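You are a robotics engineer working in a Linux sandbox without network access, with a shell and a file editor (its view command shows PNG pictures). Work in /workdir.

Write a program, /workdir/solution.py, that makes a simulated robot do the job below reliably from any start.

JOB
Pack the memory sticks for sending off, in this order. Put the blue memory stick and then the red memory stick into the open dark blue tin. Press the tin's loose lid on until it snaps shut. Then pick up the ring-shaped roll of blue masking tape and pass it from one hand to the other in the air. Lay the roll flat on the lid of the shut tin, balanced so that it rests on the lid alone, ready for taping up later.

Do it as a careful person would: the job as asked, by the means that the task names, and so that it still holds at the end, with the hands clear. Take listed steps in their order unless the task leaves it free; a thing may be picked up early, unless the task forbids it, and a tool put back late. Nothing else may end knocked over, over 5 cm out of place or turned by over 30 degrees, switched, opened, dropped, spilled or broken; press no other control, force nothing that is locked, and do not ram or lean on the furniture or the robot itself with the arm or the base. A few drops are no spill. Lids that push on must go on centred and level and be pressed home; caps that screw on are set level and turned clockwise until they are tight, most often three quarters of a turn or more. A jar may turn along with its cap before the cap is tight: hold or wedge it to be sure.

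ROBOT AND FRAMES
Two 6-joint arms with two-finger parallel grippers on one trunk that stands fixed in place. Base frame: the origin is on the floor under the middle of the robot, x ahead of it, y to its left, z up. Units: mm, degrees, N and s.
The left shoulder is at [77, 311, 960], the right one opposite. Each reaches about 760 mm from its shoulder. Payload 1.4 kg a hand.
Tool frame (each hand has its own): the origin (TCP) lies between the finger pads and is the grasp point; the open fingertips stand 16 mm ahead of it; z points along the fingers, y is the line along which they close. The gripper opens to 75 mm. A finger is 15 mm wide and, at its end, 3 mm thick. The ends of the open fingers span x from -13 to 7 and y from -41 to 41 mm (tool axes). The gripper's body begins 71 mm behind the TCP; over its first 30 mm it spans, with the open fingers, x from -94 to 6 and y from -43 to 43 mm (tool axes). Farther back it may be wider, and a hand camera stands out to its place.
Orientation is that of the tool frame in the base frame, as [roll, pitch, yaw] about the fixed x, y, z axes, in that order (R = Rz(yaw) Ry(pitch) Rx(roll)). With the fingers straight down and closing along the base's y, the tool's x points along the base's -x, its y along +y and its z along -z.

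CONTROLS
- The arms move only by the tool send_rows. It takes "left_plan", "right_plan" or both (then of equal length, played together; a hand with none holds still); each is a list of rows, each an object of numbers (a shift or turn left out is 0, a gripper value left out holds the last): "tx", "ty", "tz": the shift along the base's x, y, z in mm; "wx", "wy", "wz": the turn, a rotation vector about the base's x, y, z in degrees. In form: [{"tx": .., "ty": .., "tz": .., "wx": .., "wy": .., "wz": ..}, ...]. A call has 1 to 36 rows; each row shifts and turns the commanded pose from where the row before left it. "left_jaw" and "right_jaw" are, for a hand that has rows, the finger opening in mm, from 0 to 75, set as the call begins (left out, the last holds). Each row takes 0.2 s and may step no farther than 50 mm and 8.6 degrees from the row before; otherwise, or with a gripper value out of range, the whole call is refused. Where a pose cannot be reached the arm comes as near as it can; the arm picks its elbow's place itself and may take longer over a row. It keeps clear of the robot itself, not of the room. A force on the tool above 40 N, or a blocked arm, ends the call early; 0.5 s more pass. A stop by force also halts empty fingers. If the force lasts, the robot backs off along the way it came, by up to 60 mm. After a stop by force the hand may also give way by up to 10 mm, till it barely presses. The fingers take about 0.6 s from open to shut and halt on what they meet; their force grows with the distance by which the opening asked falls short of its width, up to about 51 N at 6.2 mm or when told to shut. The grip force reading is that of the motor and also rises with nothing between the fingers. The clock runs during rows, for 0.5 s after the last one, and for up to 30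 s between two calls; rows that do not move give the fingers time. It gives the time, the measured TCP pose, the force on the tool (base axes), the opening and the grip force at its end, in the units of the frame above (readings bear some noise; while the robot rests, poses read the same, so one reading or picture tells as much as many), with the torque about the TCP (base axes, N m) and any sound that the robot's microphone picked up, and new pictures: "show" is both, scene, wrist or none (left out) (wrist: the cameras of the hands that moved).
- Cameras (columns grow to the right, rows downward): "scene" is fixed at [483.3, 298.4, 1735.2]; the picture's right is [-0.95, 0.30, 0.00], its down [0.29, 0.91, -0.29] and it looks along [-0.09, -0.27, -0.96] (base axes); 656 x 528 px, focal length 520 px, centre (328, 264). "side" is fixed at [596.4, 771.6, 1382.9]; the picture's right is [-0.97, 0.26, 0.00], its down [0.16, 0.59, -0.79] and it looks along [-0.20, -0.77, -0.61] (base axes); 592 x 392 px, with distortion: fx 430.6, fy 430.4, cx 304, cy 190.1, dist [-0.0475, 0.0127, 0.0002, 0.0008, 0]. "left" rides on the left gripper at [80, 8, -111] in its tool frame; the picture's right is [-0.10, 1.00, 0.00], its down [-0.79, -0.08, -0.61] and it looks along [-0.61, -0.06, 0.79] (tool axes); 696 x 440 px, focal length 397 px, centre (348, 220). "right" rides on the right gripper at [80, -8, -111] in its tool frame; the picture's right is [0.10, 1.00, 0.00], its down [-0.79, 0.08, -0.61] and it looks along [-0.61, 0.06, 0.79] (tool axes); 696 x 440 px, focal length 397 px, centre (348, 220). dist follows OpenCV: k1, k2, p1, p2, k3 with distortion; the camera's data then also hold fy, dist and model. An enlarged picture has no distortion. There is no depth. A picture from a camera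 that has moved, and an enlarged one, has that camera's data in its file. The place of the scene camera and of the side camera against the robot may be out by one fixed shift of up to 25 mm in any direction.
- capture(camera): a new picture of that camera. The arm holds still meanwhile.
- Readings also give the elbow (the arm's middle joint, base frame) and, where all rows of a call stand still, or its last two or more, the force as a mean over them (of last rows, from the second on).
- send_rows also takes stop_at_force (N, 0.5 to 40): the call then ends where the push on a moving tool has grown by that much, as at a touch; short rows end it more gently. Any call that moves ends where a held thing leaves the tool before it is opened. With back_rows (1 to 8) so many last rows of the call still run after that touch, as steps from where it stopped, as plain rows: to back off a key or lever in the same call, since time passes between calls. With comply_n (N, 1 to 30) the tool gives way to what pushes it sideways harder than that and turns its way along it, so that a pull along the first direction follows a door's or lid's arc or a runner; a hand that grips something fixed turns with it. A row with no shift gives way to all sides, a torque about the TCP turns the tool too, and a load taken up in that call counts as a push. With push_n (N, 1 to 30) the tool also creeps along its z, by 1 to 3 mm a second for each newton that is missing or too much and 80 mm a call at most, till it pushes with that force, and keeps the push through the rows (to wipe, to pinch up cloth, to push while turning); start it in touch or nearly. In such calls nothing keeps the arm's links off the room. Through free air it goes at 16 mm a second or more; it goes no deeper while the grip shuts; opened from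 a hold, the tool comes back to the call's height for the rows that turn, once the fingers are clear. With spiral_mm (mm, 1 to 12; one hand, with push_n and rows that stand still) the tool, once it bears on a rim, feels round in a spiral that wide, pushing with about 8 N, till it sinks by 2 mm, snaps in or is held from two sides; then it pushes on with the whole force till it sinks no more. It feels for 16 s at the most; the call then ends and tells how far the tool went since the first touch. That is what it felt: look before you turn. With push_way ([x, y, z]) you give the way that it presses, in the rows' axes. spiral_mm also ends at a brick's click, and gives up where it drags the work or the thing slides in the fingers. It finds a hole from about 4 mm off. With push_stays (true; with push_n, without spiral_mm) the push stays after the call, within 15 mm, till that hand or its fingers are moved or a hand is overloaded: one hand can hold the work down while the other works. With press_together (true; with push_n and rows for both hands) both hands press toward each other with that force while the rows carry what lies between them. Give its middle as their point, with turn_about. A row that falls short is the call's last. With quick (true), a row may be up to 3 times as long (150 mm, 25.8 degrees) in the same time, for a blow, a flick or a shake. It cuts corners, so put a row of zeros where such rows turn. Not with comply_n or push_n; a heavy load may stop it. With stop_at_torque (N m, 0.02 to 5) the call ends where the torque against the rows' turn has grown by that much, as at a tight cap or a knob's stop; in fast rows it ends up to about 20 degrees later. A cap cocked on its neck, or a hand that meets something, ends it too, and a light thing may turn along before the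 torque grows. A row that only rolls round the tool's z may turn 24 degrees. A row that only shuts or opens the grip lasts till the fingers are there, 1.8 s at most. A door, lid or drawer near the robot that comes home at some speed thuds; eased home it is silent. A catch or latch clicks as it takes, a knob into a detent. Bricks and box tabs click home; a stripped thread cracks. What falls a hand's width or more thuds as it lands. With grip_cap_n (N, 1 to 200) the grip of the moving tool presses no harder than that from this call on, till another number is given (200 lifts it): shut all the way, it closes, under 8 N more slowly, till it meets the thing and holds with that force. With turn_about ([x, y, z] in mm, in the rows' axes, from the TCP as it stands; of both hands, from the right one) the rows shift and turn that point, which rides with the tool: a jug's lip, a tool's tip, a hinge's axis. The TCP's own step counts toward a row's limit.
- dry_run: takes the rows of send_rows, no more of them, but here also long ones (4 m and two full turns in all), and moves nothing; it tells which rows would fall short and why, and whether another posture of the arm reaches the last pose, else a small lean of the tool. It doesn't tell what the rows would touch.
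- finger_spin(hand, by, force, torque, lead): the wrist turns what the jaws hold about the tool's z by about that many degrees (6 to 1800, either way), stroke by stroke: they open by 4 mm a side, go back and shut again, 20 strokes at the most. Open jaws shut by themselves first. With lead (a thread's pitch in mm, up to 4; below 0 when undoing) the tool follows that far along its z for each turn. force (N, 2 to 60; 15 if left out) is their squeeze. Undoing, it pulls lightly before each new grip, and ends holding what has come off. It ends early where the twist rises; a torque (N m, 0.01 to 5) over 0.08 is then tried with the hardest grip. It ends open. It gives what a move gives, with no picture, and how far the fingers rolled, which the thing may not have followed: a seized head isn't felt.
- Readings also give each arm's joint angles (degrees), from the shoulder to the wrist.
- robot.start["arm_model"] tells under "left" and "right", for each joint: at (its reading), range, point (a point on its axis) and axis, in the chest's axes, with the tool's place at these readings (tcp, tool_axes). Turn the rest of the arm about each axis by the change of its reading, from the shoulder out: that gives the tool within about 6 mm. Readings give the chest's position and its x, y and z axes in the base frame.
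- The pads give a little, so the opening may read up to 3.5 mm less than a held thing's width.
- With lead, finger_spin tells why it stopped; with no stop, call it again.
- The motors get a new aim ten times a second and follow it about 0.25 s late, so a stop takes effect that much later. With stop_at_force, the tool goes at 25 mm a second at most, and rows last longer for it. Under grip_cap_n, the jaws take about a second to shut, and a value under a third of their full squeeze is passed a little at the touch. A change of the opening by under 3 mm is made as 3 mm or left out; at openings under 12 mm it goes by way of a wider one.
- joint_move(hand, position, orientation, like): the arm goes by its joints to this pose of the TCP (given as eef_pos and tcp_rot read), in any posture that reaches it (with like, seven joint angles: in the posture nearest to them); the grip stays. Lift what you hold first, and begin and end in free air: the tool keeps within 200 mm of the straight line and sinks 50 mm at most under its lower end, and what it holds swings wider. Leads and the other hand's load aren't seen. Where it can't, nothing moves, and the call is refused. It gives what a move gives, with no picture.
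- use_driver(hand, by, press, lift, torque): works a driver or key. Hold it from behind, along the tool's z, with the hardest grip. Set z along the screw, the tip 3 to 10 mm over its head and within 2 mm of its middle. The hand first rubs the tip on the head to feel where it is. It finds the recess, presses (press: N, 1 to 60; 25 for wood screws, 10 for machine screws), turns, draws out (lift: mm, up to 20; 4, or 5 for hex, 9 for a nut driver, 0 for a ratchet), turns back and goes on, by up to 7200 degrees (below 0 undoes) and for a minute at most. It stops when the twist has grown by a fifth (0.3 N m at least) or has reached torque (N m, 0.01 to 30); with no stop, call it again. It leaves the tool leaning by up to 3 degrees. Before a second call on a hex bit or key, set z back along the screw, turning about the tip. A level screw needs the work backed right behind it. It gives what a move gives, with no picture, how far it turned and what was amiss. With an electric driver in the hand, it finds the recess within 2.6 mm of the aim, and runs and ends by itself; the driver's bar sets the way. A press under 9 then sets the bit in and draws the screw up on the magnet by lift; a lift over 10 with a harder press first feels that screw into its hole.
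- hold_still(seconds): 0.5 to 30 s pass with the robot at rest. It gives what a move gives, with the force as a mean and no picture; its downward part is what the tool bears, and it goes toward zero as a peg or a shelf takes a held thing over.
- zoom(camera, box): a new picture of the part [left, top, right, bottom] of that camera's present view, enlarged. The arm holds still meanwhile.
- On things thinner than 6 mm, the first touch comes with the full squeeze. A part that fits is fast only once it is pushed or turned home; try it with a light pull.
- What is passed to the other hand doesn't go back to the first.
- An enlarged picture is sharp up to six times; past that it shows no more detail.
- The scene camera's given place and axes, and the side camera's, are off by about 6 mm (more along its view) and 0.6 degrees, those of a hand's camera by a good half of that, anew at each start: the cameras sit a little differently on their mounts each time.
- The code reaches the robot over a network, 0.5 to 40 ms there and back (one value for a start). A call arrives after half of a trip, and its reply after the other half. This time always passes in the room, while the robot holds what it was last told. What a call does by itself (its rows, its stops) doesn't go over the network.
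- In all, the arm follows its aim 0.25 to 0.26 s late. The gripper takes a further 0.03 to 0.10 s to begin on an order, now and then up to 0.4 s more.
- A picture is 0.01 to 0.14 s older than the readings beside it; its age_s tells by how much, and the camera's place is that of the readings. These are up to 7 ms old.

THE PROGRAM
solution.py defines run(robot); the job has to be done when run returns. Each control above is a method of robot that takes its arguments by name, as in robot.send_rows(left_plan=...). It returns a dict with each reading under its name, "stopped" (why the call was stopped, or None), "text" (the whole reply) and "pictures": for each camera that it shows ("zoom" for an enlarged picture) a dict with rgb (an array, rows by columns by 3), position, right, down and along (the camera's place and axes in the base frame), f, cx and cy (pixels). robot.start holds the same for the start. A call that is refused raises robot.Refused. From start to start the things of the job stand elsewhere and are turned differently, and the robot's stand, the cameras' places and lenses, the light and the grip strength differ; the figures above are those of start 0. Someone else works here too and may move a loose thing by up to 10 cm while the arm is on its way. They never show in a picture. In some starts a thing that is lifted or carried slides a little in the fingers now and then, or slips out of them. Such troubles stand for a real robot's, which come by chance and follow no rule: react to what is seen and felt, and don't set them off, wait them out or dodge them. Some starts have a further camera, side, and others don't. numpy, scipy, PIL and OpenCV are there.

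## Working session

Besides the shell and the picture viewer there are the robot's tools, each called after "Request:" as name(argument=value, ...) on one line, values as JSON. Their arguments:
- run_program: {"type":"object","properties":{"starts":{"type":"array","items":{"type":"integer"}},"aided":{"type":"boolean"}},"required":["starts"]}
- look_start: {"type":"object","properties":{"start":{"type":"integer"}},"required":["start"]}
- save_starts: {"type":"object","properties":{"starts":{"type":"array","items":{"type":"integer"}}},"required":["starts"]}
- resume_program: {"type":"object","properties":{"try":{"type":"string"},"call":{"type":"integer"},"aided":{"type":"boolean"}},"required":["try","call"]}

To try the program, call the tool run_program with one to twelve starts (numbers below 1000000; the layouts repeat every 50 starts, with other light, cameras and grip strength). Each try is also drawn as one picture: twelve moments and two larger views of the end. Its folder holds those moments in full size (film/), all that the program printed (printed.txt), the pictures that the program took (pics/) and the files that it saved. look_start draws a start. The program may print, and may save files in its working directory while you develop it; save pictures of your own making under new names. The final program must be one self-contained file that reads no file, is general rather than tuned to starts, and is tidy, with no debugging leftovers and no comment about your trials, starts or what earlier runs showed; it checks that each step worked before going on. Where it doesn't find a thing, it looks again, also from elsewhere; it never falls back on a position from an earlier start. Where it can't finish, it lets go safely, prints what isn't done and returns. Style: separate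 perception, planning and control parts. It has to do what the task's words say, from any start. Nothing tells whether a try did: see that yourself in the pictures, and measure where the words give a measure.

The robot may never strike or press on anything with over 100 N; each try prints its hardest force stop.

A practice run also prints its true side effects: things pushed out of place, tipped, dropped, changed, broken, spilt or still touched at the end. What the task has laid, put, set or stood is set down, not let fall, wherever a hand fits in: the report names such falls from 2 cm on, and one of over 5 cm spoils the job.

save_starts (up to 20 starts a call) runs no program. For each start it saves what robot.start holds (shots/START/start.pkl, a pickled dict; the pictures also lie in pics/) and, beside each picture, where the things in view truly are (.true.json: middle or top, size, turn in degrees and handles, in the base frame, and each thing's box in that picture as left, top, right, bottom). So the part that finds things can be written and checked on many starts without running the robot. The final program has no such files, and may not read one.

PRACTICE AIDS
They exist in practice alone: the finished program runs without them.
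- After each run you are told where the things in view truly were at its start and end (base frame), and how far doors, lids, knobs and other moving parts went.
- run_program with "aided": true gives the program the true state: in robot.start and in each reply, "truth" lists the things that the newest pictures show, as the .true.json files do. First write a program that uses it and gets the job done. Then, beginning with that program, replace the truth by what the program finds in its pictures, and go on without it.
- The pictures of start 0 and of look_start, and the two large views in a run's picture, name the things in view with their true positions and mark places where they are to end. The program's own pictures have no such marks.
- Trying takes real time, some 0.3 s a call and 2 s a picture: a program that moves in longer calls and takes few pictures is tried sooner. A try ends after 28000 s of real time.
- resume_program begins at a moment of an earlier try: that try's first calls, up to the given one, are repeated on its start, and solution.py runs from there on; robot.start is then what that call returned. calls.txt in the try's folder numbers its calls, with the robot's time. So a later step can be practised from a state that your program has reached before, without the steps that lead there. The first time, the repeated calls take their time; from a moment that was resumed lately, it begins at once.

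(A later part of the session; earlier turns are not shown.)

Request:
run_program(starts=[4,7,12,25,26], aided=true)

```text
start 4: the program ran to its end; ended at 13 s after 21 calls; force stops 0; side effects: none; picture: runs/011_start4/film.png
truly, at the start (base frame, mm): memory stick middle [550.0, 98.0, 754.0], turned 0.0 degrees; tin middle [475.0, -27.0, 758.0], turned 77.0 degrees; memory stick middle [560.0, -262.0, 754.0], turned 0.0 degrees; masking tape middle [616.0, 254.0, 762.0], turned -3.0 degrees; tin lid middle [560.0, -180.0, 751.0], turned 0.0 degrees
truly, at the end (base frame, mm): memory stick middle [550.0, 98.0, 754.0], turned 0.0 degrees; tin middle [475.0, -27.0, 758.0], turned 77.0 degrees; memory stick middle [560.0, -262.0, 754.0], turned 0.0 degrees; masking tape middle [616.0, 254.0, 762.0], turned -3.0 degrees; tin lid middle [560.0, -180.0, 751.0], turned 0.0 degrees

start 7: the program ran to its end; ended at 13 s after 21 calls; force stops 0; side effects: none; picture: runs/011_start7/film.png
truly, at the start (base frame, mm): memory stick middle [450.0, 98.0, 754.0], turned 0.0 degrees; tin middle [385.0, -93.0, 758.0], turned -99.0 degrees; memory stick middle [460.0, -262.0, 754.0], turned 0.0 degrees; masking tape middle [507.0, 247.0, 762.0], turned -43.0 degrees; tin lid middle [460.0, -180.0, 751.0], turned 0.0 degrees; memory card middle [620.0, 433.0, 772.0], turned -90.0 degrees; memory card middle [620.0, 467.0, 772.0], turned -90.0 degrees; memory card middle [620.0, 399.0, 772.0], turned -90.0 degrees; memory card middle [620.0, 501.0, 772.0], turned -90.0 degrees; card rack middle [620.0, 450.0, 759.0], turned -90.0 degrees; recorder power switch middle [652.0, 322.0, 792.0], slid to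 0.0 (shut 0.0, open 8.0); patch lead plug middle [635.0, 0.0, 756.0], turned -112.0 degrees; field recorder record key middle [650.0, 278.0, 790.0], slid to -0.0 (shut 0.0, open 2.0); field recorder stop key middle [650.0, 246.0, 790.0], slid to -0.0 (shut 0.0, open 2.0)
truly, at the end (base frame, mm): memory stick middle [450.0, 98.0, 754.0], turned 0.0 degrees; tin middle [385.0, -93.0, 758.0], turned -99.0 degrees; memory stick middle [460.0, -262.0, 754.0], turned 0.0 degrees; masking tape middle [507.0, 247.0, 762.0], turned -43.0 degrees; tin lid middle [460.0, -180.0, 751.0], turned 0.0 degrees; memory card middle [620.0, 433.0, 772.0], turned -90.0 degrees; memory card middle [620.0, 467.0, 772.0], turned -90.0 degrees; memory card middle [620.0, 399.0, 772.0], turned -90.0 degrees; memory card middle [620.0, 501.0, 772.0], turned -90.0 degrees; card rack middle [620.0, 450.0, 759.0], turned -90.0 degrees; recorder power switch middle [652.0, 322.0, 792.0], slid to 0.0 (shut 0.0, open 8.0); patch lead plug middle [635.0, 0.0, 756.0], turned -112.0 degrees; field recorder record key middle [650.0, 278.0, 790.0], slid to -0.0 (shut 0.0, open 2.0); field recorder stop key middle [650.0, 246.0, 790.0], slid to -0.0 (shut 0.0, open 2.0)
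truly, parts that move: recorder power switch slides from 0 (shut) to 8 (open) mm: 0 at the start, 0 to 0 on the way, 0 at the end; field recorder record key slides from 0 (shut) to 2 (open) mm: -0 at the start, -0 to -0 on the way, -0 at the end; field recorder stop key slides from 0 (shut) to 2 (open) mm: -0 at the start, -0 to -0 on the way, -0 at the end

start 12: the program ran to its end; ended at 13 s after 21 calls; force stops 0; side effects: none; picture: runs/011_start12/film.png
truly, at the start (base frame, mm): memory stick middle [450.0, 148.0, 754.0], turned 0.0 degrees; tin middle [483.0, 41.0, 758.0], turned -75.0 degrees; memory stick middle [460.0, -212.0, 754.0], turned 0.0 degrees; masking tape middle [526.0, 321.0, 762.0], turned -48.0 degrees; tin lid middle [460.0, -130.0, 751.0], turned 0.0 degrees; patch lead plug middle [635.0, 160.0, 756.0], turned 112.0 degrees; patch lead plug middle [635.0, 50.0, 756.0], turned -112.0 degrees; field recorder stop key middle [650.0, 296.0, 790.0], slid to -0.0 (shut 0.0, open 2.0)
truly, at the end (base frame, mm): memory stick middle [450.0, 148.0, 754.0], turned 0.0 degrees; tin middle [483.0, 41.0, 758.0], turned -75.0 degrees; memory stick middle [460.0, -212.0, 754.0], turned 0.0 degrees; masking tape middle [526.0, 321.0, 762.0], turned -48.0 degrees; tin lid middle [460.0, -130.0, 751.0], turned 0.0 degrees; patch lead plug middle [635.0, 160.0, 756.0], turned 112.0 degrees; patch lead plug middle [635.0, 50.0, 756.0], turned -112.0 degrees; field recorder stop key middle [650.0, 296.0, 790.0], slid to -0.0 (shut 0.0, open 2.0)
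truly, parts that move: field recorder stop key slides from 0 (shut) to 2 (open) mm: -0 at the start, -0 to -0 on the way, -0 at the end

start 25: the program ran to its end; ended at 13 s after 21 calls; force stops 0; side effects: none; picture: runs/011_start25/film.png
truly, at the start (base frame, mm): memory stick middle [500.0, 98.0, 754.0], turned 0.0 degrees; tin middle [541.0, -39.0, 758.0], turned 116.0 degrees; memory stick middle [510.0, -262.0, 754.0], turned 0.0 degrees; masking tape middle [420.0, 268.0, 762.0], turned 66.0 degrees; tin lid middle [510.0, -180.0, 751.0], turned 0.0 degrees; patch lead plug middle [685.0, 110.0, 756.0], turned 112.0 degrees; field recorder stop key middle [700.0, 246.0, 790.0], slid to -0.0 (shut 0.0, open 2.0); patch lead plug middle [685.0, 0.0, 756.0], turned -112.0 degrees; field recorder record key middle [700.0, 278.0, 790.0], slid to -0.0 (shut 0.0, open 2.0)
truly, at the end (base frame, mm): memory stick middle [500.0, 98.0, 754.0], turned 0.0 degrees; tin middle [541.0, -39.0, 758.0], turned 116.0 degrees; memory stick middle [510.0, -262.0, 754.0], turned 0.0 degrees; masking tape middle [420.0, 268.0, 762.0], turned 66.0 degrees; tin lid middle [510.0, -180.0, 751.0], turned 0.0 degrees; patch lead plug middle [685.0, 110.0, 756.0], turned 112.0 degrees; field recorder stop key middle [700.0, 246.0, 790.0], slid to -0.0 (shut 0.0, open 2.0); patch lead plug middle [685.0, 0.0, 756.0], turned -112.0 degrees; field recorder record key middle [700.0, 278.0, 790.0], slid to -0.0 (shut 0.0, open 2.0)
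truly, parts that move: field recorder stop key slides from 0 (shut) to 2 (open) mm: -0 at the start, -0 to -0 on the way, -0 at the end; field recorder record key slides from 0 (shut) to 2 (open) mm: -0 at the start, -0 to -0 on the way, -0 at the end

start 26: the program ran to its end; ended at 13 s after 22 calls; force stops 0; side effects: none; picture: runs/011_start26/film.png
truly, at the start (base frame, mm): memory stick middle [450.0, 48.0, 754.0], turned 0.0 degrees; tin middle [355.0, -107.0, 758.0], turned -70.0 degrees; memory stick middle [460.0, -312.0, 754.0], turned 0.0 degrees; masking tape middle [362.0, 176.0, 762.0], turned 8.0 degrees; tin lid middle [460.0, -230.0, 751.0], turned 0.0 degrees; memory card middle [620.0, 417.0, 772.0], turned -90.0 degrees; memory card middle [620.0, 383.0, 772.0], turned -90.0 degrees; memory card middle [620.0, 451.0, 772.0], turned -90.0 degrees; memory card middle [620.0, 349.0, 772.0], turned -90.0 degrees; card rack middle [620.0, 400.0, 759.0], turned -90.0 degrees; patch lead plug middle [635.0, -50.0, 756.0], turned -112.0 degrees; recorder power switch middle [652.0, 272.0, 792.0], slid to 0.0 (shut 0.0, open 8.0); field recorder record key middle [650.0, 228.0, 790.0], slid to -0.0 (shut 0.0, open 2.0)
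truly, at the end (base frame, mm): memory stick middle [450.0, 48.0, 754.0], turned 0.0 degrees; tin middle [355.0, -107.0, 758.0], turned -70.0 degrees; memory stick middle [460.0, -312.0, 754.0], turned 0.0 degrees; masking tape middle [362.0, 176.0, 762.0], turned 8.0 degrees; tin lid middle [460.0, -230.0, 751.0], turned 0.0 degrees; memory card middle [620.0, 417.0, 772.0], turned -90.0 degrees; memory card middle [620.0, 383.0, 772.0], turned -90.0 degrees; memory card middle [620.0, 451.0, 772.0], turned -90.0 degrees; memory card middle [620.0, 349.0, 772.0], turned -90.0 degrees; card rack middle [620.0, 400.0, 759.0], turned -90.0 degrees; patch lead plug middle [635.0, -50.0, 756.0], turned -112.0 degrees; recorder power switch middle [652.0, 272.0, 792.0], slid to 0.0 (shut 0.0, open 8.0); field recorder record key middle [650.0, 228.0, 790.0], slid to -0.0 (shut 0.0, open 2.0)
truly, parts that move: recorder power switch slides from 0 (shut) to 8 (open) mm: 0 at the start, 0 to 0 on the way, 0 at the end; field recorder record key slides from 0 (shut) to 2 (open) mm: -0 at the start, -0 to -0 on the way, -0 at the end
```

```bash
cd /workdir && ls . src exp runs && for s in 4 7 12 25 26; do echo "== $s"; cat runs/011_start$s/out.txt; done
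```

```text
.:
bx.sh
camfits.pkl
camfits2.pkl
exp
pics
runs
shots
solution.py
src
start0
summ.py
t1.py
t10.py
t11.py
t12.py
t13.py
t14.py
t15.py
t16.py
t2.py
t3.py
t4.py
t5.py
t6.py
t7.py
t8.py
t9.py

exp:
base.py
ctl.py
dev.py
e1.py
e2.py
e3.py
e4.py
e5.py
e6.py
e7.py
e8.py
kin.py
vis.py
vis2.py

runs:
003_start0
004_start0
004_start3
004_start7
005_start2
006_start2
007_start0
008_start0
008_start15
008_start2
009_start0
010_start0
011_start12
011_start25
011_start26
011_start4
011_start7

src:
p0_head.py
p1_shapes.py
p2_find.py
p3_world.py
p4_eyes.py
p6_arm.py
== 4
scene roll T 0.92 0.99 0.99/333
scene lid T 0.49 0.55 0.87/315 | f 0.36 0.37 0.66/238
scene tin T 0.90 0.99 1.00/179 | f 0.80 0.85 0.69/135
scene red stick f 0.64 0.56 0.39/62 | T 0.62 0.85 0.98/167
scene blue stick T 0.63 0.92 0.96/152 | f 0.38 0.41 0.20/32 | f 0.34 0.40 0.18/29
side roll T 0.91 1.00 0.99/334
side lid T 0.88 0.94 0.84/258 | f 0.36 0.09 0.06/21
side tin T 0.89 0.99 0.98/198 | f 0.82 0.98 0.68/115
side red stick f 0.69 0.74 0.81/90 | T 0.58 0.82 1.00/70 | f 0.36 0.38 0.54/38
side blue stick T 0.48 0.93 0.97/99 | f 0.38 0.40 0.22/27 | f 0.38 0.39 0.21/26
== 7
scene roll T 0.87 0.98 0.97/329
scene lid T 0.92 0.94 0.90/327 | f 0.39 0.40 0.19/69
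scene tin T 0.91 0.98 0.96/194 | f 0.88 0.97 0.70/140
scene red stick T 0.60 0.87 1.00/119 | f 0.58 0.58 0.28/37 | f 0.33 0.41 0.28/35
scene blue stick f 0.41 0.42 0.24/34 | f 0.39 0.37 0.51/66 | T 0.37 0.77 0.99/128
side roll T 0.73 0.61 0.99/336
side lid T 0.84 0.95 0.92/293 | f 0.33 0.24 0.33/93
side tin T 0.87 0.99 0.92/187 | f 0.76 0.98 0.64/129
side red stick f 0.69 0.80 0.86/105 | T 0.57 0.72 1.00/75 | f 0.37 0.44 0.41/31
side blue stick T 0.42 0.91 0.71/75 | f 0.34 0.31 0.09/15
== 12
scene roll T 0.85 0.94 0.95/322
scene lid T 0.41 0.40 0.84/305 | f 0.35 0.41 0.70/252
scene tin T 0.91 0.98 0.99/157 | f 0.70 0.65 0.68/136
scene red stick f 0.55 0.47 0.22/39 | T 0.44 0.80 0.95/165
scene blue stick T 0.53 0.89 0.99/171 | f 0.36 0.36 0.45/85 | f 0.27 0.31 0.15/28
side roll T 0.43 0.65 0.90/217
side lid T 0.90 0.95 0.87/298 | f 0.30 0.36 0.20/61
side tin T 0.78 0.99 0.87/176 | f 0.78 0.99 0.62/124
side red stick f 0.52 0.77 0.51/41 | T 0.46 0.85 0.96/98 | f 0.40 0.47 0.55/58
side blue stick f 0.40 0.36 0.12/10 | f 0.40 0.39 0.47/53 | f 0.29 0.35 0.48/48
== 25
scene roll T 0.73 0.91 0.97/329
scene lid T 0.53 0.68 0.86/310 | f 0.35 0.40 0.43/157
scene tin T 0.84 0.96 1.00/72 | f 0.74 0.89 0.76/149
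scene red stick f 0.45 0.51 0.30/40 | T 0.40 0.83 0.82/107
scene blue stick T 0.45 0.89 1.00/134 | f 0.38 0.36 0.47/65 | f 0.27 0.37 0.41/57
side roll T 0.86 0.96 0.94/317
side lid T 0.89 0.95 0.95/308 | f 0.30 0.27 0.44/144
side tin T 0.92 0.99 0.93/190 | f 0.80 0.97 0.63/127
side red stick f 0.70 0.73 0.38/50 | T 0.51 0.81 1.00/96 | f 0.41 0.46 0.34/34
side blue stick T 0.56 0.88 0.94/118 | f 0.40 0.36 0.19/23 | f 0.37 0.37 0.36/51
== 26
scene roll T 0.79 0.93 0.98/330
scene lid T 0.94 0.95 0.86/311 | f 0.37 0.39 0.60/217
scene tin T 0.92 0.98 0.99/199 | f 0.90 0.98 0.72/120
scene red stick T 0.55 0.87 1.00/116 | f 0.53 0.59 0.39/50 | f 0.40 0.40 0.57/70
scene blue stick T 0.40 0.89 1.00/124 | f 0.37 0.37 0.50/64 | f 0.29 0.35 0.32/36
side roll T 0.68 0.51 0.98/330
side lid T 0.91 0.93 0.96/312 | f 0.33 0.27 0.24/75
side tin T 0.94 0.99 1.00/203 | f 0.87 0.99 0.62/126
side red stick f 0.69 0.74 0.65/84 | T 0.62 0.77 0.99/83 | f 0.42 0.39 0.45/39
side blue stick T 0.50 0.91 0.70/84 | f 0.32 0.34 0.30/30 | f 0.27 0.21 0.15/22
```

```bash
cd /workdir && cat src/p0_head.py src/p1_shapes.py
```

```text
"""Pack two memory sticks into a tin, press its lid on and lay a roll of tape on the lid.

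Units: mm, degrees, N.  Poses are 4 x 4 matrices in the base frame unless named otherwise.
Parts: geometry, perception, planning, control, and the job itself.
"""
import itertools
from dataclasses import dataclass

import cv2
import numpy as np
from scipy.spatial.transform import Rotation

HANDS = ("left", "right")


class StepFailed(Exception):
    """A step did not work; the text says why."""


# ======================================================================================
# Geometry
# ======================================================================================

def turn(vector):
    """Rotation matrix of a rotation vector."""
    return cv2.Rodrigues(np.radians(np.asarray(vector, float)))[0]


def turn_vector(matrix):
    axis = np.array([matrix[2, 1] - matrix[1, 2], matrix[0, 2] - matrix[2, 0], matrix[1, 0] - matrix[0, 1]]) / 2
    sine, cosine = np.linalg.norm(axis), (np.trace(matrix) - 1) / 2
    if cosine < -0.9:
        return Rotation.from_matrix(matrix).as_rotvec(degrees=True)
    return axis * np.degrees(np.arctan2(sine, cosine)) / max(sine, 1e-12)


def pose(position=(0, 0, 0), rotation=None):
    result = np.eye(4)
    result[:3, 3] = position
    if rotation is not None:
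        result[:3, :3] = rotation
    return result


def flat_pose(x, y, z, yaw):
    return pose((x, y, z), turn((0, 0, yaw)))


def inverse(frame):
    return pose(-frame[:3, :3].T @ frame[:3, 3], frame[:3, :3].T)


def carry(frame, points):
    return np.asarray(points, float) @ frame[:3, :3].T + frame[:3, 3]


def nudged(frame, change):
    """The frame shifted by change[:3] and turned about its own origin by change[3:]."""
    return pose(frame[:3, 3] + change[:3], turn(change[3:]) @ frame[:3, :3])


def shifted(frame, shift):
    return pose(frame[:3, 3] + shift, frame[:3, :3])


def raised(frame, height):
    return shifted(frame, (0, 0, height))


def difference(goal, frame):
    """The change that nudges frame onto goal."""
    return np.r_[goal[:3, 3] - frame[:3, 3], turn_vector(goal[:3, :3] @ frame[:3, :3].T)]


def yaw_of(frame):
    return np.degrees(np.arctan2(frame[1, 0], frame[0, 0]))


def tilt_of(frame):
    return np.degrees(np.arccos(min(1.0, abs(frame[2, 2]))))


def wrap(angle, period=360):
    return (angle + period / 2) % period - period / 2


def length(vector):
    return float(np.linalg.norm(vector))


def box(xs, ys, zs):
    return np.array(list(itertools.product(xs, ys, zs)), float)


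def outside_by(x, y, size_x, size_y, radius):
    """Signed distance to a rounded rectangle."""
    dx, dy = np.abs(x) - size_x / 2 + radius, np.abs(y) - size_y / 2 + radius
    return np.hypot(np.maximum(dx, 0), np.maximum(dy, 0)) + np.minimum(np.maximum(dx, dy), 0) - radius


def rounded_loop(size_x, size_y, radius, z, spacing=2.0):
    """Points and outward normals round a rounded rectangle (a circle if radius is half the size)."""
    points, normals = [], []
    half = np.array([size_x, size_y]) / 2 - radius
    corners = half * np.array([(1, 1), (-1, 1), (-1, -1), (1, -1)])
    for k, corner in enumerate(corners):
        count = max(2, round(radius * np.pi / 2 / spacing))
        for angle in np.pi / 2 * (k + (np.arange(count) + 0.5) / count):
            normals.append((np.cos(angle), np.sin(angle)))
            points.append(corner + radius * np.array(normals[-1]))
        side = np.round([np.cos(np.pi / 2 * (k + 1)), np.sin(np.pi / 2 * (k + 1))])
        edge = corners[(k + 1) % 4] - corner
        count = round(length(edge) / spacing)
        for part in (np.arange(count) + 0.5) / max(count, 1):
            normals.append(side)
            points.append(corner + radius * side + part * edge)
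    column = np.ones((len(points), 1))
    return np.hstack([points, z * column]), np.hstack([normals, 0 * column])


def rounded_solid(size_x, size_y, radius, levels, spacing=2.0):
    """Surface points of an upright solid; levels are (inset, z)."""
    return np.vstack([rounded_loop(size_x - 2 * inset, size_y - 2 * inset,
                                   max(radius - inset, 0.1), z, spacing)[0] for inset, z in levels])


class Kinematics:
    """Closed-form model of one arm, with its link sizes taken from the robot's own description."""

    MOVING = [0, 1, 3, 4, 5, 6]

    def __init__(self, model, chest):
        points = np.array(model["point"]) + chest
        axes = np.array(model["axis"])
        upper, fore = points[3] - points[1], points[4] - points[3]
        wrist = points[5] + axes[5] * ((points[4] - points[5]) @ axes[5])
        self.base = np.array([*points[0][:2], 0.0])
        self.sign = np.sign(axes[0][2])
        self.shoulder = np.array([length(points[1][:2] - points[0][:2]), 0, points[1][2]])
        self.links = length(upper), length(fore), length(wrist - points[4])
        self.crook = model["at"][3] - np.degrees(np.arccos(upper @ fore / length(upper) / length(fore)))
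        self.wrist = np.array(model["tool_axes"]) @ (wrist - chest - model["tcp"])
        self.limits = np.array(model["range"])[self.MOVING]

    def forward(self, joints):
        heading = turn((0, 0, self.sign * joints[0]))
        pitch = joints[1] + joints[2] + joints[3]
        slopes = np.radians([joints[1], joints[1] + joints[2] - self.crook, pitch])
        wrist = self.shoulder + [np.sin(slopes) @ self.links, 0, np.cos(slopes) @ self.links]
        rotation = (heading @ turn((0, pitch, 0)) @ turn((self.sign * (joints[4] - 90), 0, 0))
                    @ turn((0, 0, self.sign * joints[5])))
        return pose(self.base + heading @ wrist - rotation @ self.wrist, rotation)

    def joints_for(self, tool):
        """Joint angles for a tool pose, or None where it is too far away."""
        upper, fore, link = self.links
        wrist = carry(tool, self.wrist) - self.base
        heading = np.degrees(np.arctan2(wrist[1], wrist[0]))
        local = turn((0, 0, -heading)) @ tool[:3, :3]
        pitch = np.arctan2(local[0, 2], local[2, 2]) % (2 * np.pi)
        swing = np.degrees(np.arcsin(np.clip(-local[1, 2], -1, 1)))
        roll = np.degrees(np.arctan2(local[1, 0], local[1, 1]))
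        out = np.hypot(wrist[0], wrist[1]) - self.shoulder[0] - link * np.sin(pitch)
        up = wrist[2] - self.shoulder[2] - link * np.cos(pitch)
        cosine = (out ** 2 + up ** 2 - upper ** 2 - fore ** 2) / (2 * upper * fore)
        if abs(cosine) > 1:
            return None
        bend = np.arccos(cosine)
        lift = np.degrees(np.arctan2(out, up) - np.arctan2(fore * np.sin(bend), upper + fore * cosine))
        elbow = np.degrees(bend) + self.crook
        return np.array([self.sign * heading, lift, elbow, np.degrees(pitch) - lift - elbow,
                         90 + self.sign * swing, self.sign * roll])

    def room(self, joints):
        """Degrees left to the nearest joint limit or to a straight elbow."""
        return min((joints - self.limits[:, 0]).min(), (self.limits[:, 1] - joints).min(),
                   (joints[2] - self.crook - 6) / 2)

    def slack(self, tool):
        joints = self.joints_for(tool)
        return -99.0 if joints is None else self.room(joints)


# ======================================================================================
# Perception: what the things and the gripper look like
# ======================================================================================

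NOMINAL_DESK_Z = 750.0      # first guess only: the hand cameras measure it
TIP = np.array([0.85, 0, 16])   # midway between the fingertips, in the tool frame
OPEN = 75.0


@dataclass
class Line:
    """A line on a thing that shows in pictures."""
    points: np.ndarray
    normals: np.ndarray
    kind: str               # "border" of the thing's colour, any "step", or a bright "ridge"
    facing: int = 0         # 1 or -1: seen only where its normal faces to or from the camera
    spread: float = 0.15    # how well the model knows its place


@dataclass
class Shape:
    """A thing, with its origin in the middle of its underside and x along its length."""
    size: tuple
    radius: float           # of its corners
    body: np.ndarray
    colour: str
    lines: tuple = ()
    outline: bool = True    # whether the silhouette of body is a dependable line
    period: int = 360       # it looks the same when turned by this; 0 if round
    wall: float = 0.0       # thickness of its wall if it is hollow


def make_stick(colour):
    """The coloured body lies toward +x; the metal plug takes the other 12 mm."""
    body = rounded_solid(43.5, 17.6, 1.7, [(1, 0), (0, 1), (0, 6.9), (1, 7.9)]) + (6, 0, 0)
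    return Shape((56, 18, 8), 2, body, colour)


def make_roll():
    points, normals = rounded_loop(82.3, 82.3, 41.15, 24.9, 3)
    return Shape((112, 112, 25), 56, rounded_solid(111.7, 111.7, 55.85, [(0, 0), (0, 24.8)], 3), "tape",
                 (Line(points, -normals, "border"),), period=0, wall=18)


SHAPES = {
    "blue stick": make_stick("blue"),
    "red stick": make_stick("red"),
    "tin": Shape((94, 59, 17), 12, rounded_solid(94, 59, 12, [(1.5, 0), (0, 2), (0, 17)]), "dark",
                 (Line(*rounded_loop(93.6, 58.6, 12, 16.2), "border", facing=-1),
                  Line(*rounded_loop(88, 53, 9.5, 16.2), "step", facing=1, spread=0.3),
                  Line(*rounded_loop(92.4, 57.4, 11.5, 1.5), "step", facing=1, spread=0.5)),
                 outline=False, period=180, wall=3),
    "lid": Shape((96, 61, 3), 13, rounded_solid(96, 61, 13, [(0, 0), (0, 2), (1, 3)]), "dark",
                 (Line(*rounded_loop(73.6, 40.2, 2.5, 3), "ridge", spread=0.08),)),
    "roll": make_roll(),
}
STICKS = ("blue stick", "red stick")
TIN_FLOOR = 1.0
TIN_MOUTH = rounded_loop(88, 53, 9.5, 16.5)[0]


def tool_pose(tip, heading, pitch, swing=0.0):
    """The tool with its fingertips at tip, pointing down and by pitch along the heading, away from its camera."""
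    rotation = turn((0, 0, heading)) @ turn((swing, 0, 0)) @ turn((0, 180 - pitch, 0))
    return pose(tip - rotation @ TIP, rotation)


def finger_end(side, opening):
    """Corners of the last 21 mm of a finger, in the tool frame."""
    corners = ((5.85, 16, 2.45), (6.65, 15, 2.45), (-4.95, 16, 2.45), (6.35, -5, 6.3), (-23.1, -5, 6.3))
    return np.array([(x, side * (opening / 2 + out), z) for x, z, thick in corners for out in (0, thick)])


def finger_root(side, opening):
    corners = ((6.4, -5, 6.3), (-23.1, -5, 6.3), (7, -45, 22), (-65, -45, 22), (7, -72, 24), (-94, -72, 24))
    return np.array([(x, side * (opening / 2 + out), z) for x, z, thick in corners for out in (0, thick)])


def gripper_parts(opening):
    """Convex pieces of the gripper, in the tool frame."""
    fingers = [part(side, opening) for part in (finger_end, finger_root) for side in (-1, 1)]
    return fingers + [box((7, -94), (-50, 50), (-61, -90)), box((-10, -78), (-34, 34), (-90, -200))]


CAMERA_BOX = box((66, 102), (-22, 22), (-100, -134))


# ======================================================================================
# Perception: pictures
# ======================================================================================

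def soft(value, width):
    """A smooth step from 0 to 1 as value passes 0."""
    return (0.5 + 0.5 * np.tanh(value / (2 * width))).astype(np.float32)


class Picture:
    """A camera picture with maps of the colours that matter, balanced against the desk's wood."""

    def __init__(self, data, wood=None):
        left, _, right = np.linalg.svd(np.c_[data["right"], data["down"], data["along"]])
        self.pose = pose(data["position"], left @ right)
        self.focal = np.array([data["f"], data.get("fy", data["f"])])
        self.centre = np.array([data["cx"], data["cy"]])
        self.distortion = data.get("dist")
        self.rgb = np.asarray(data["rgb"], np.float32)
        self.height, self.width = self.rgb.shape[:2]
        smooth = cv2.GaussianBlur(self.rgb, (0, 0), 0.8) + 4
        r, g, b = cv2.split(smooth)
        wooden = (r > 1.03 * g) & (r < 1.5 * g) & (g > 1.15 * b) & (g < 2.2 * b) & (r > 90)
        if wooden.mean() > 0.03:
            wood = np.median(smooth[wooden], axis=0)
        self.wood = np.array([210.0, 175.0, 115.0]) if wood is None else wood
        r, g, b = cv2.split(np.log(smooth / self.wood).astype(np.float32))
        light = (r + g + b) / 3
        self.maps = {
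            "wood": soft(0.32 - (b - r), 0.05) * soft(0.27 - (r - g), 0.04) * soft(light + 1.6, 0.1)
            * soft(r - g + 0.2, 0.04) * soft(b - r + 0.7, 0.1),
            "blue": soft(b - r - 0.85, 0.1) * soft(b - g - 0.66, 0.04),
            "tape": soft(b - r - 0.7, 0.08) * soft(b - g - 0.55, 0.03),
            "red": soft(r - g - 0.33, 0.05) * soft(light + 2.0, 0.1),
            "dark": np.maximum(soft(b - r - 0.42, 0.05), soft(-1.6 - light, 0.15)),
            "black": soft(-0.7 - light, 0.1),
            "light": light,
        }

    def project(self, points):
        """Pixels of points given in the camera's frame."""
        flat = points[..., :2] / np.maximum(points[..., 2:], 1.0)
        if self.distortion is not None:
            square = np.minimum((flat ** 2).sum(-1, keepdims=True), 2.0)
            flat = flat * (1 + self.distortion[0] * square + self.distortion[1] * square ** 2)
        return flat * self.focal + self.centre

    def cover(self, parts, margin):
        """Mask of what convex parts (camera frame) hide."""
        mask = np.zeros((self.height, self.width), np.uint8)
        for part in parts:
            if part[:, 2].min() > 5:
                cv2.fillConvexPoly(mask, cv2.convexHull(self.project(part).astype(np.int32)), 1)
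        return cv2.dilate(mask, np.ones((2 * margin + 1,) * 2, np.uint8))

    def shows(self, pixels, hidden):
        inside = ((pixels > 4) & (pixels < (self.width - 4, self.height - 4))).all(1)
        columns, rows = np.where(inside[:, None], pixels, 0).astype(int).T
        return inside & (hidden[rows, columns] == 0)

    def silhouette(self, body, view, spacing=3.0):
        """Points of a convex body on its silhouette, with the outward directions in the picture."""
        pixels = self.project(carry(view, body))
        first = cv2.convexHull(pixels.astype(np.float32), returnPoints=False)[:, 0]
        second = np.roll(first, -1)
        edges = pixels[second] - pixels[first]
        sizes = np.linalg.norm(edges, axis=1) + 1e-9
        way = np.r_[0, np.cumsum(sizes)]
        spacing = max(spacing, way[-1] / 250)
        places = np.arange(spacing / 2, way[-1], spacing)
        index = np.searchsorted(way, places) - 1
        part = ((places - way[index]) / sizes[index])[:, None]
        normals = np.c_[edges[:, 1], -edges[:, 0]] / sizes[:, None]
        normals *= np.sign((normals * (pixels[first] - pixels.mean(0))).sum())
        return body[first[index]] * (1 - part) + body[second[index]] * part, normals[index]

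    def line_in_view(self, line, view):
        """The points of a line that can show, with the directions across it in the picture."""
        eye = inverse(view)[:3, 3]
        rays = eye - line.points
        facing = (rays * line.normals).sum(1) / np.linalg.norm(rays, axis=1)
        keep = line.facing * facing > 0.03 if line.facing else np.full(len(rays), eye[2] > line.points[0, 2])
        points, normals = line.points[keep], line.normals[keep]
        pixels = self.project(carry(view, points))
        along = self.project(carry(view, points + np.cross((0, 0, 1), normals))) - pixels
        across = np.c_[along[:, 1], -along[:, 0]] / (np.linalg.norm(along, axis=1)[:, None] + 1e-9)
        outward = self.project(carry(view, points + normals)) - pixels
        return points, across * np.sign((across * outward).sum(1))[:, None]

    @staticmethod
    def _profiles(image, pixels, across, offsets, breadth):
        along = np.c_[-across[:, 1], across[:, 0]]
        total = 0
        for step in range(-breadth, breadth + 1):
            grid = pixels[:, None] + offsets[:, None] * across[:, None] + step * along[:, None] - 0.5
            total = total + cv2.remap(image, grid.astype(np.float32), None, cv2.INTER_LINEAR,
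                                      borderMode=cv2.BORDER_REPLICATE)
        return total / (2 * breadth + 1)

    def seek(self, pixels, across, reach, kind, colour):
        """Where a line truly lies across each predicted pixel, and whether it was found there."""
        offsets = np.arange(-np.ceil(reach) - 4, np.ceil(reach) + 4.1, 0.5)
        values = self._profiles(self.rgb, pixels, across, offsets, 3 if kind == "step" else 1)
        if kind == "ridge":
            values = values[..., 1:].mean(2)
            strength = values[:, 8:-8] - np.maximum(values[:, 3:-13], values[:, 13:-3])
        else:
            strength = np.linalg.norm(values[:, 9:-7] - values[:, 7:-9], axis=2)
        merit = strength * np.exp(-0.5 * (offsets[8:-8] / (1.5 * reach)) ** 2)
        fitting = np.ones_like(strength)
        if kind == "border":
            inner = self._profiles(self.maps[colour], pixels, across, offsets, 1)
            outer = (1 - inner if colour in ("blue", "red", "tape")
                     else self._profiles(self.maps["wood"], pixels, across, offsets, 1))
            fitting = inner[:, 2:-14] * outer[:, 14:-2]
        peaks = (strength[:, 1:-1] >= strength[:, :-2]) & (strength[:, 1:-1] > strength[:, 2:])
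        best = (peaks * (merit * fitting)[:, 1:-1]).argmax(1) + 1
        rows = np.arange(len(best))
        before, top, after = (strength[rows, best + k] for k in (-1, 0, 1))
        fine = np.clip(0.5 * (before - after) / np.minimum(before - 2 * top + after, -1e-6), -1, 1)
        found = peaks[rows, best - 1] & (top > 3) & (fitting[rows, best] > 0.35)
        return pixels + (offsets[8:-8][best] + 0.5 * fine)[:, None] * across, found
```

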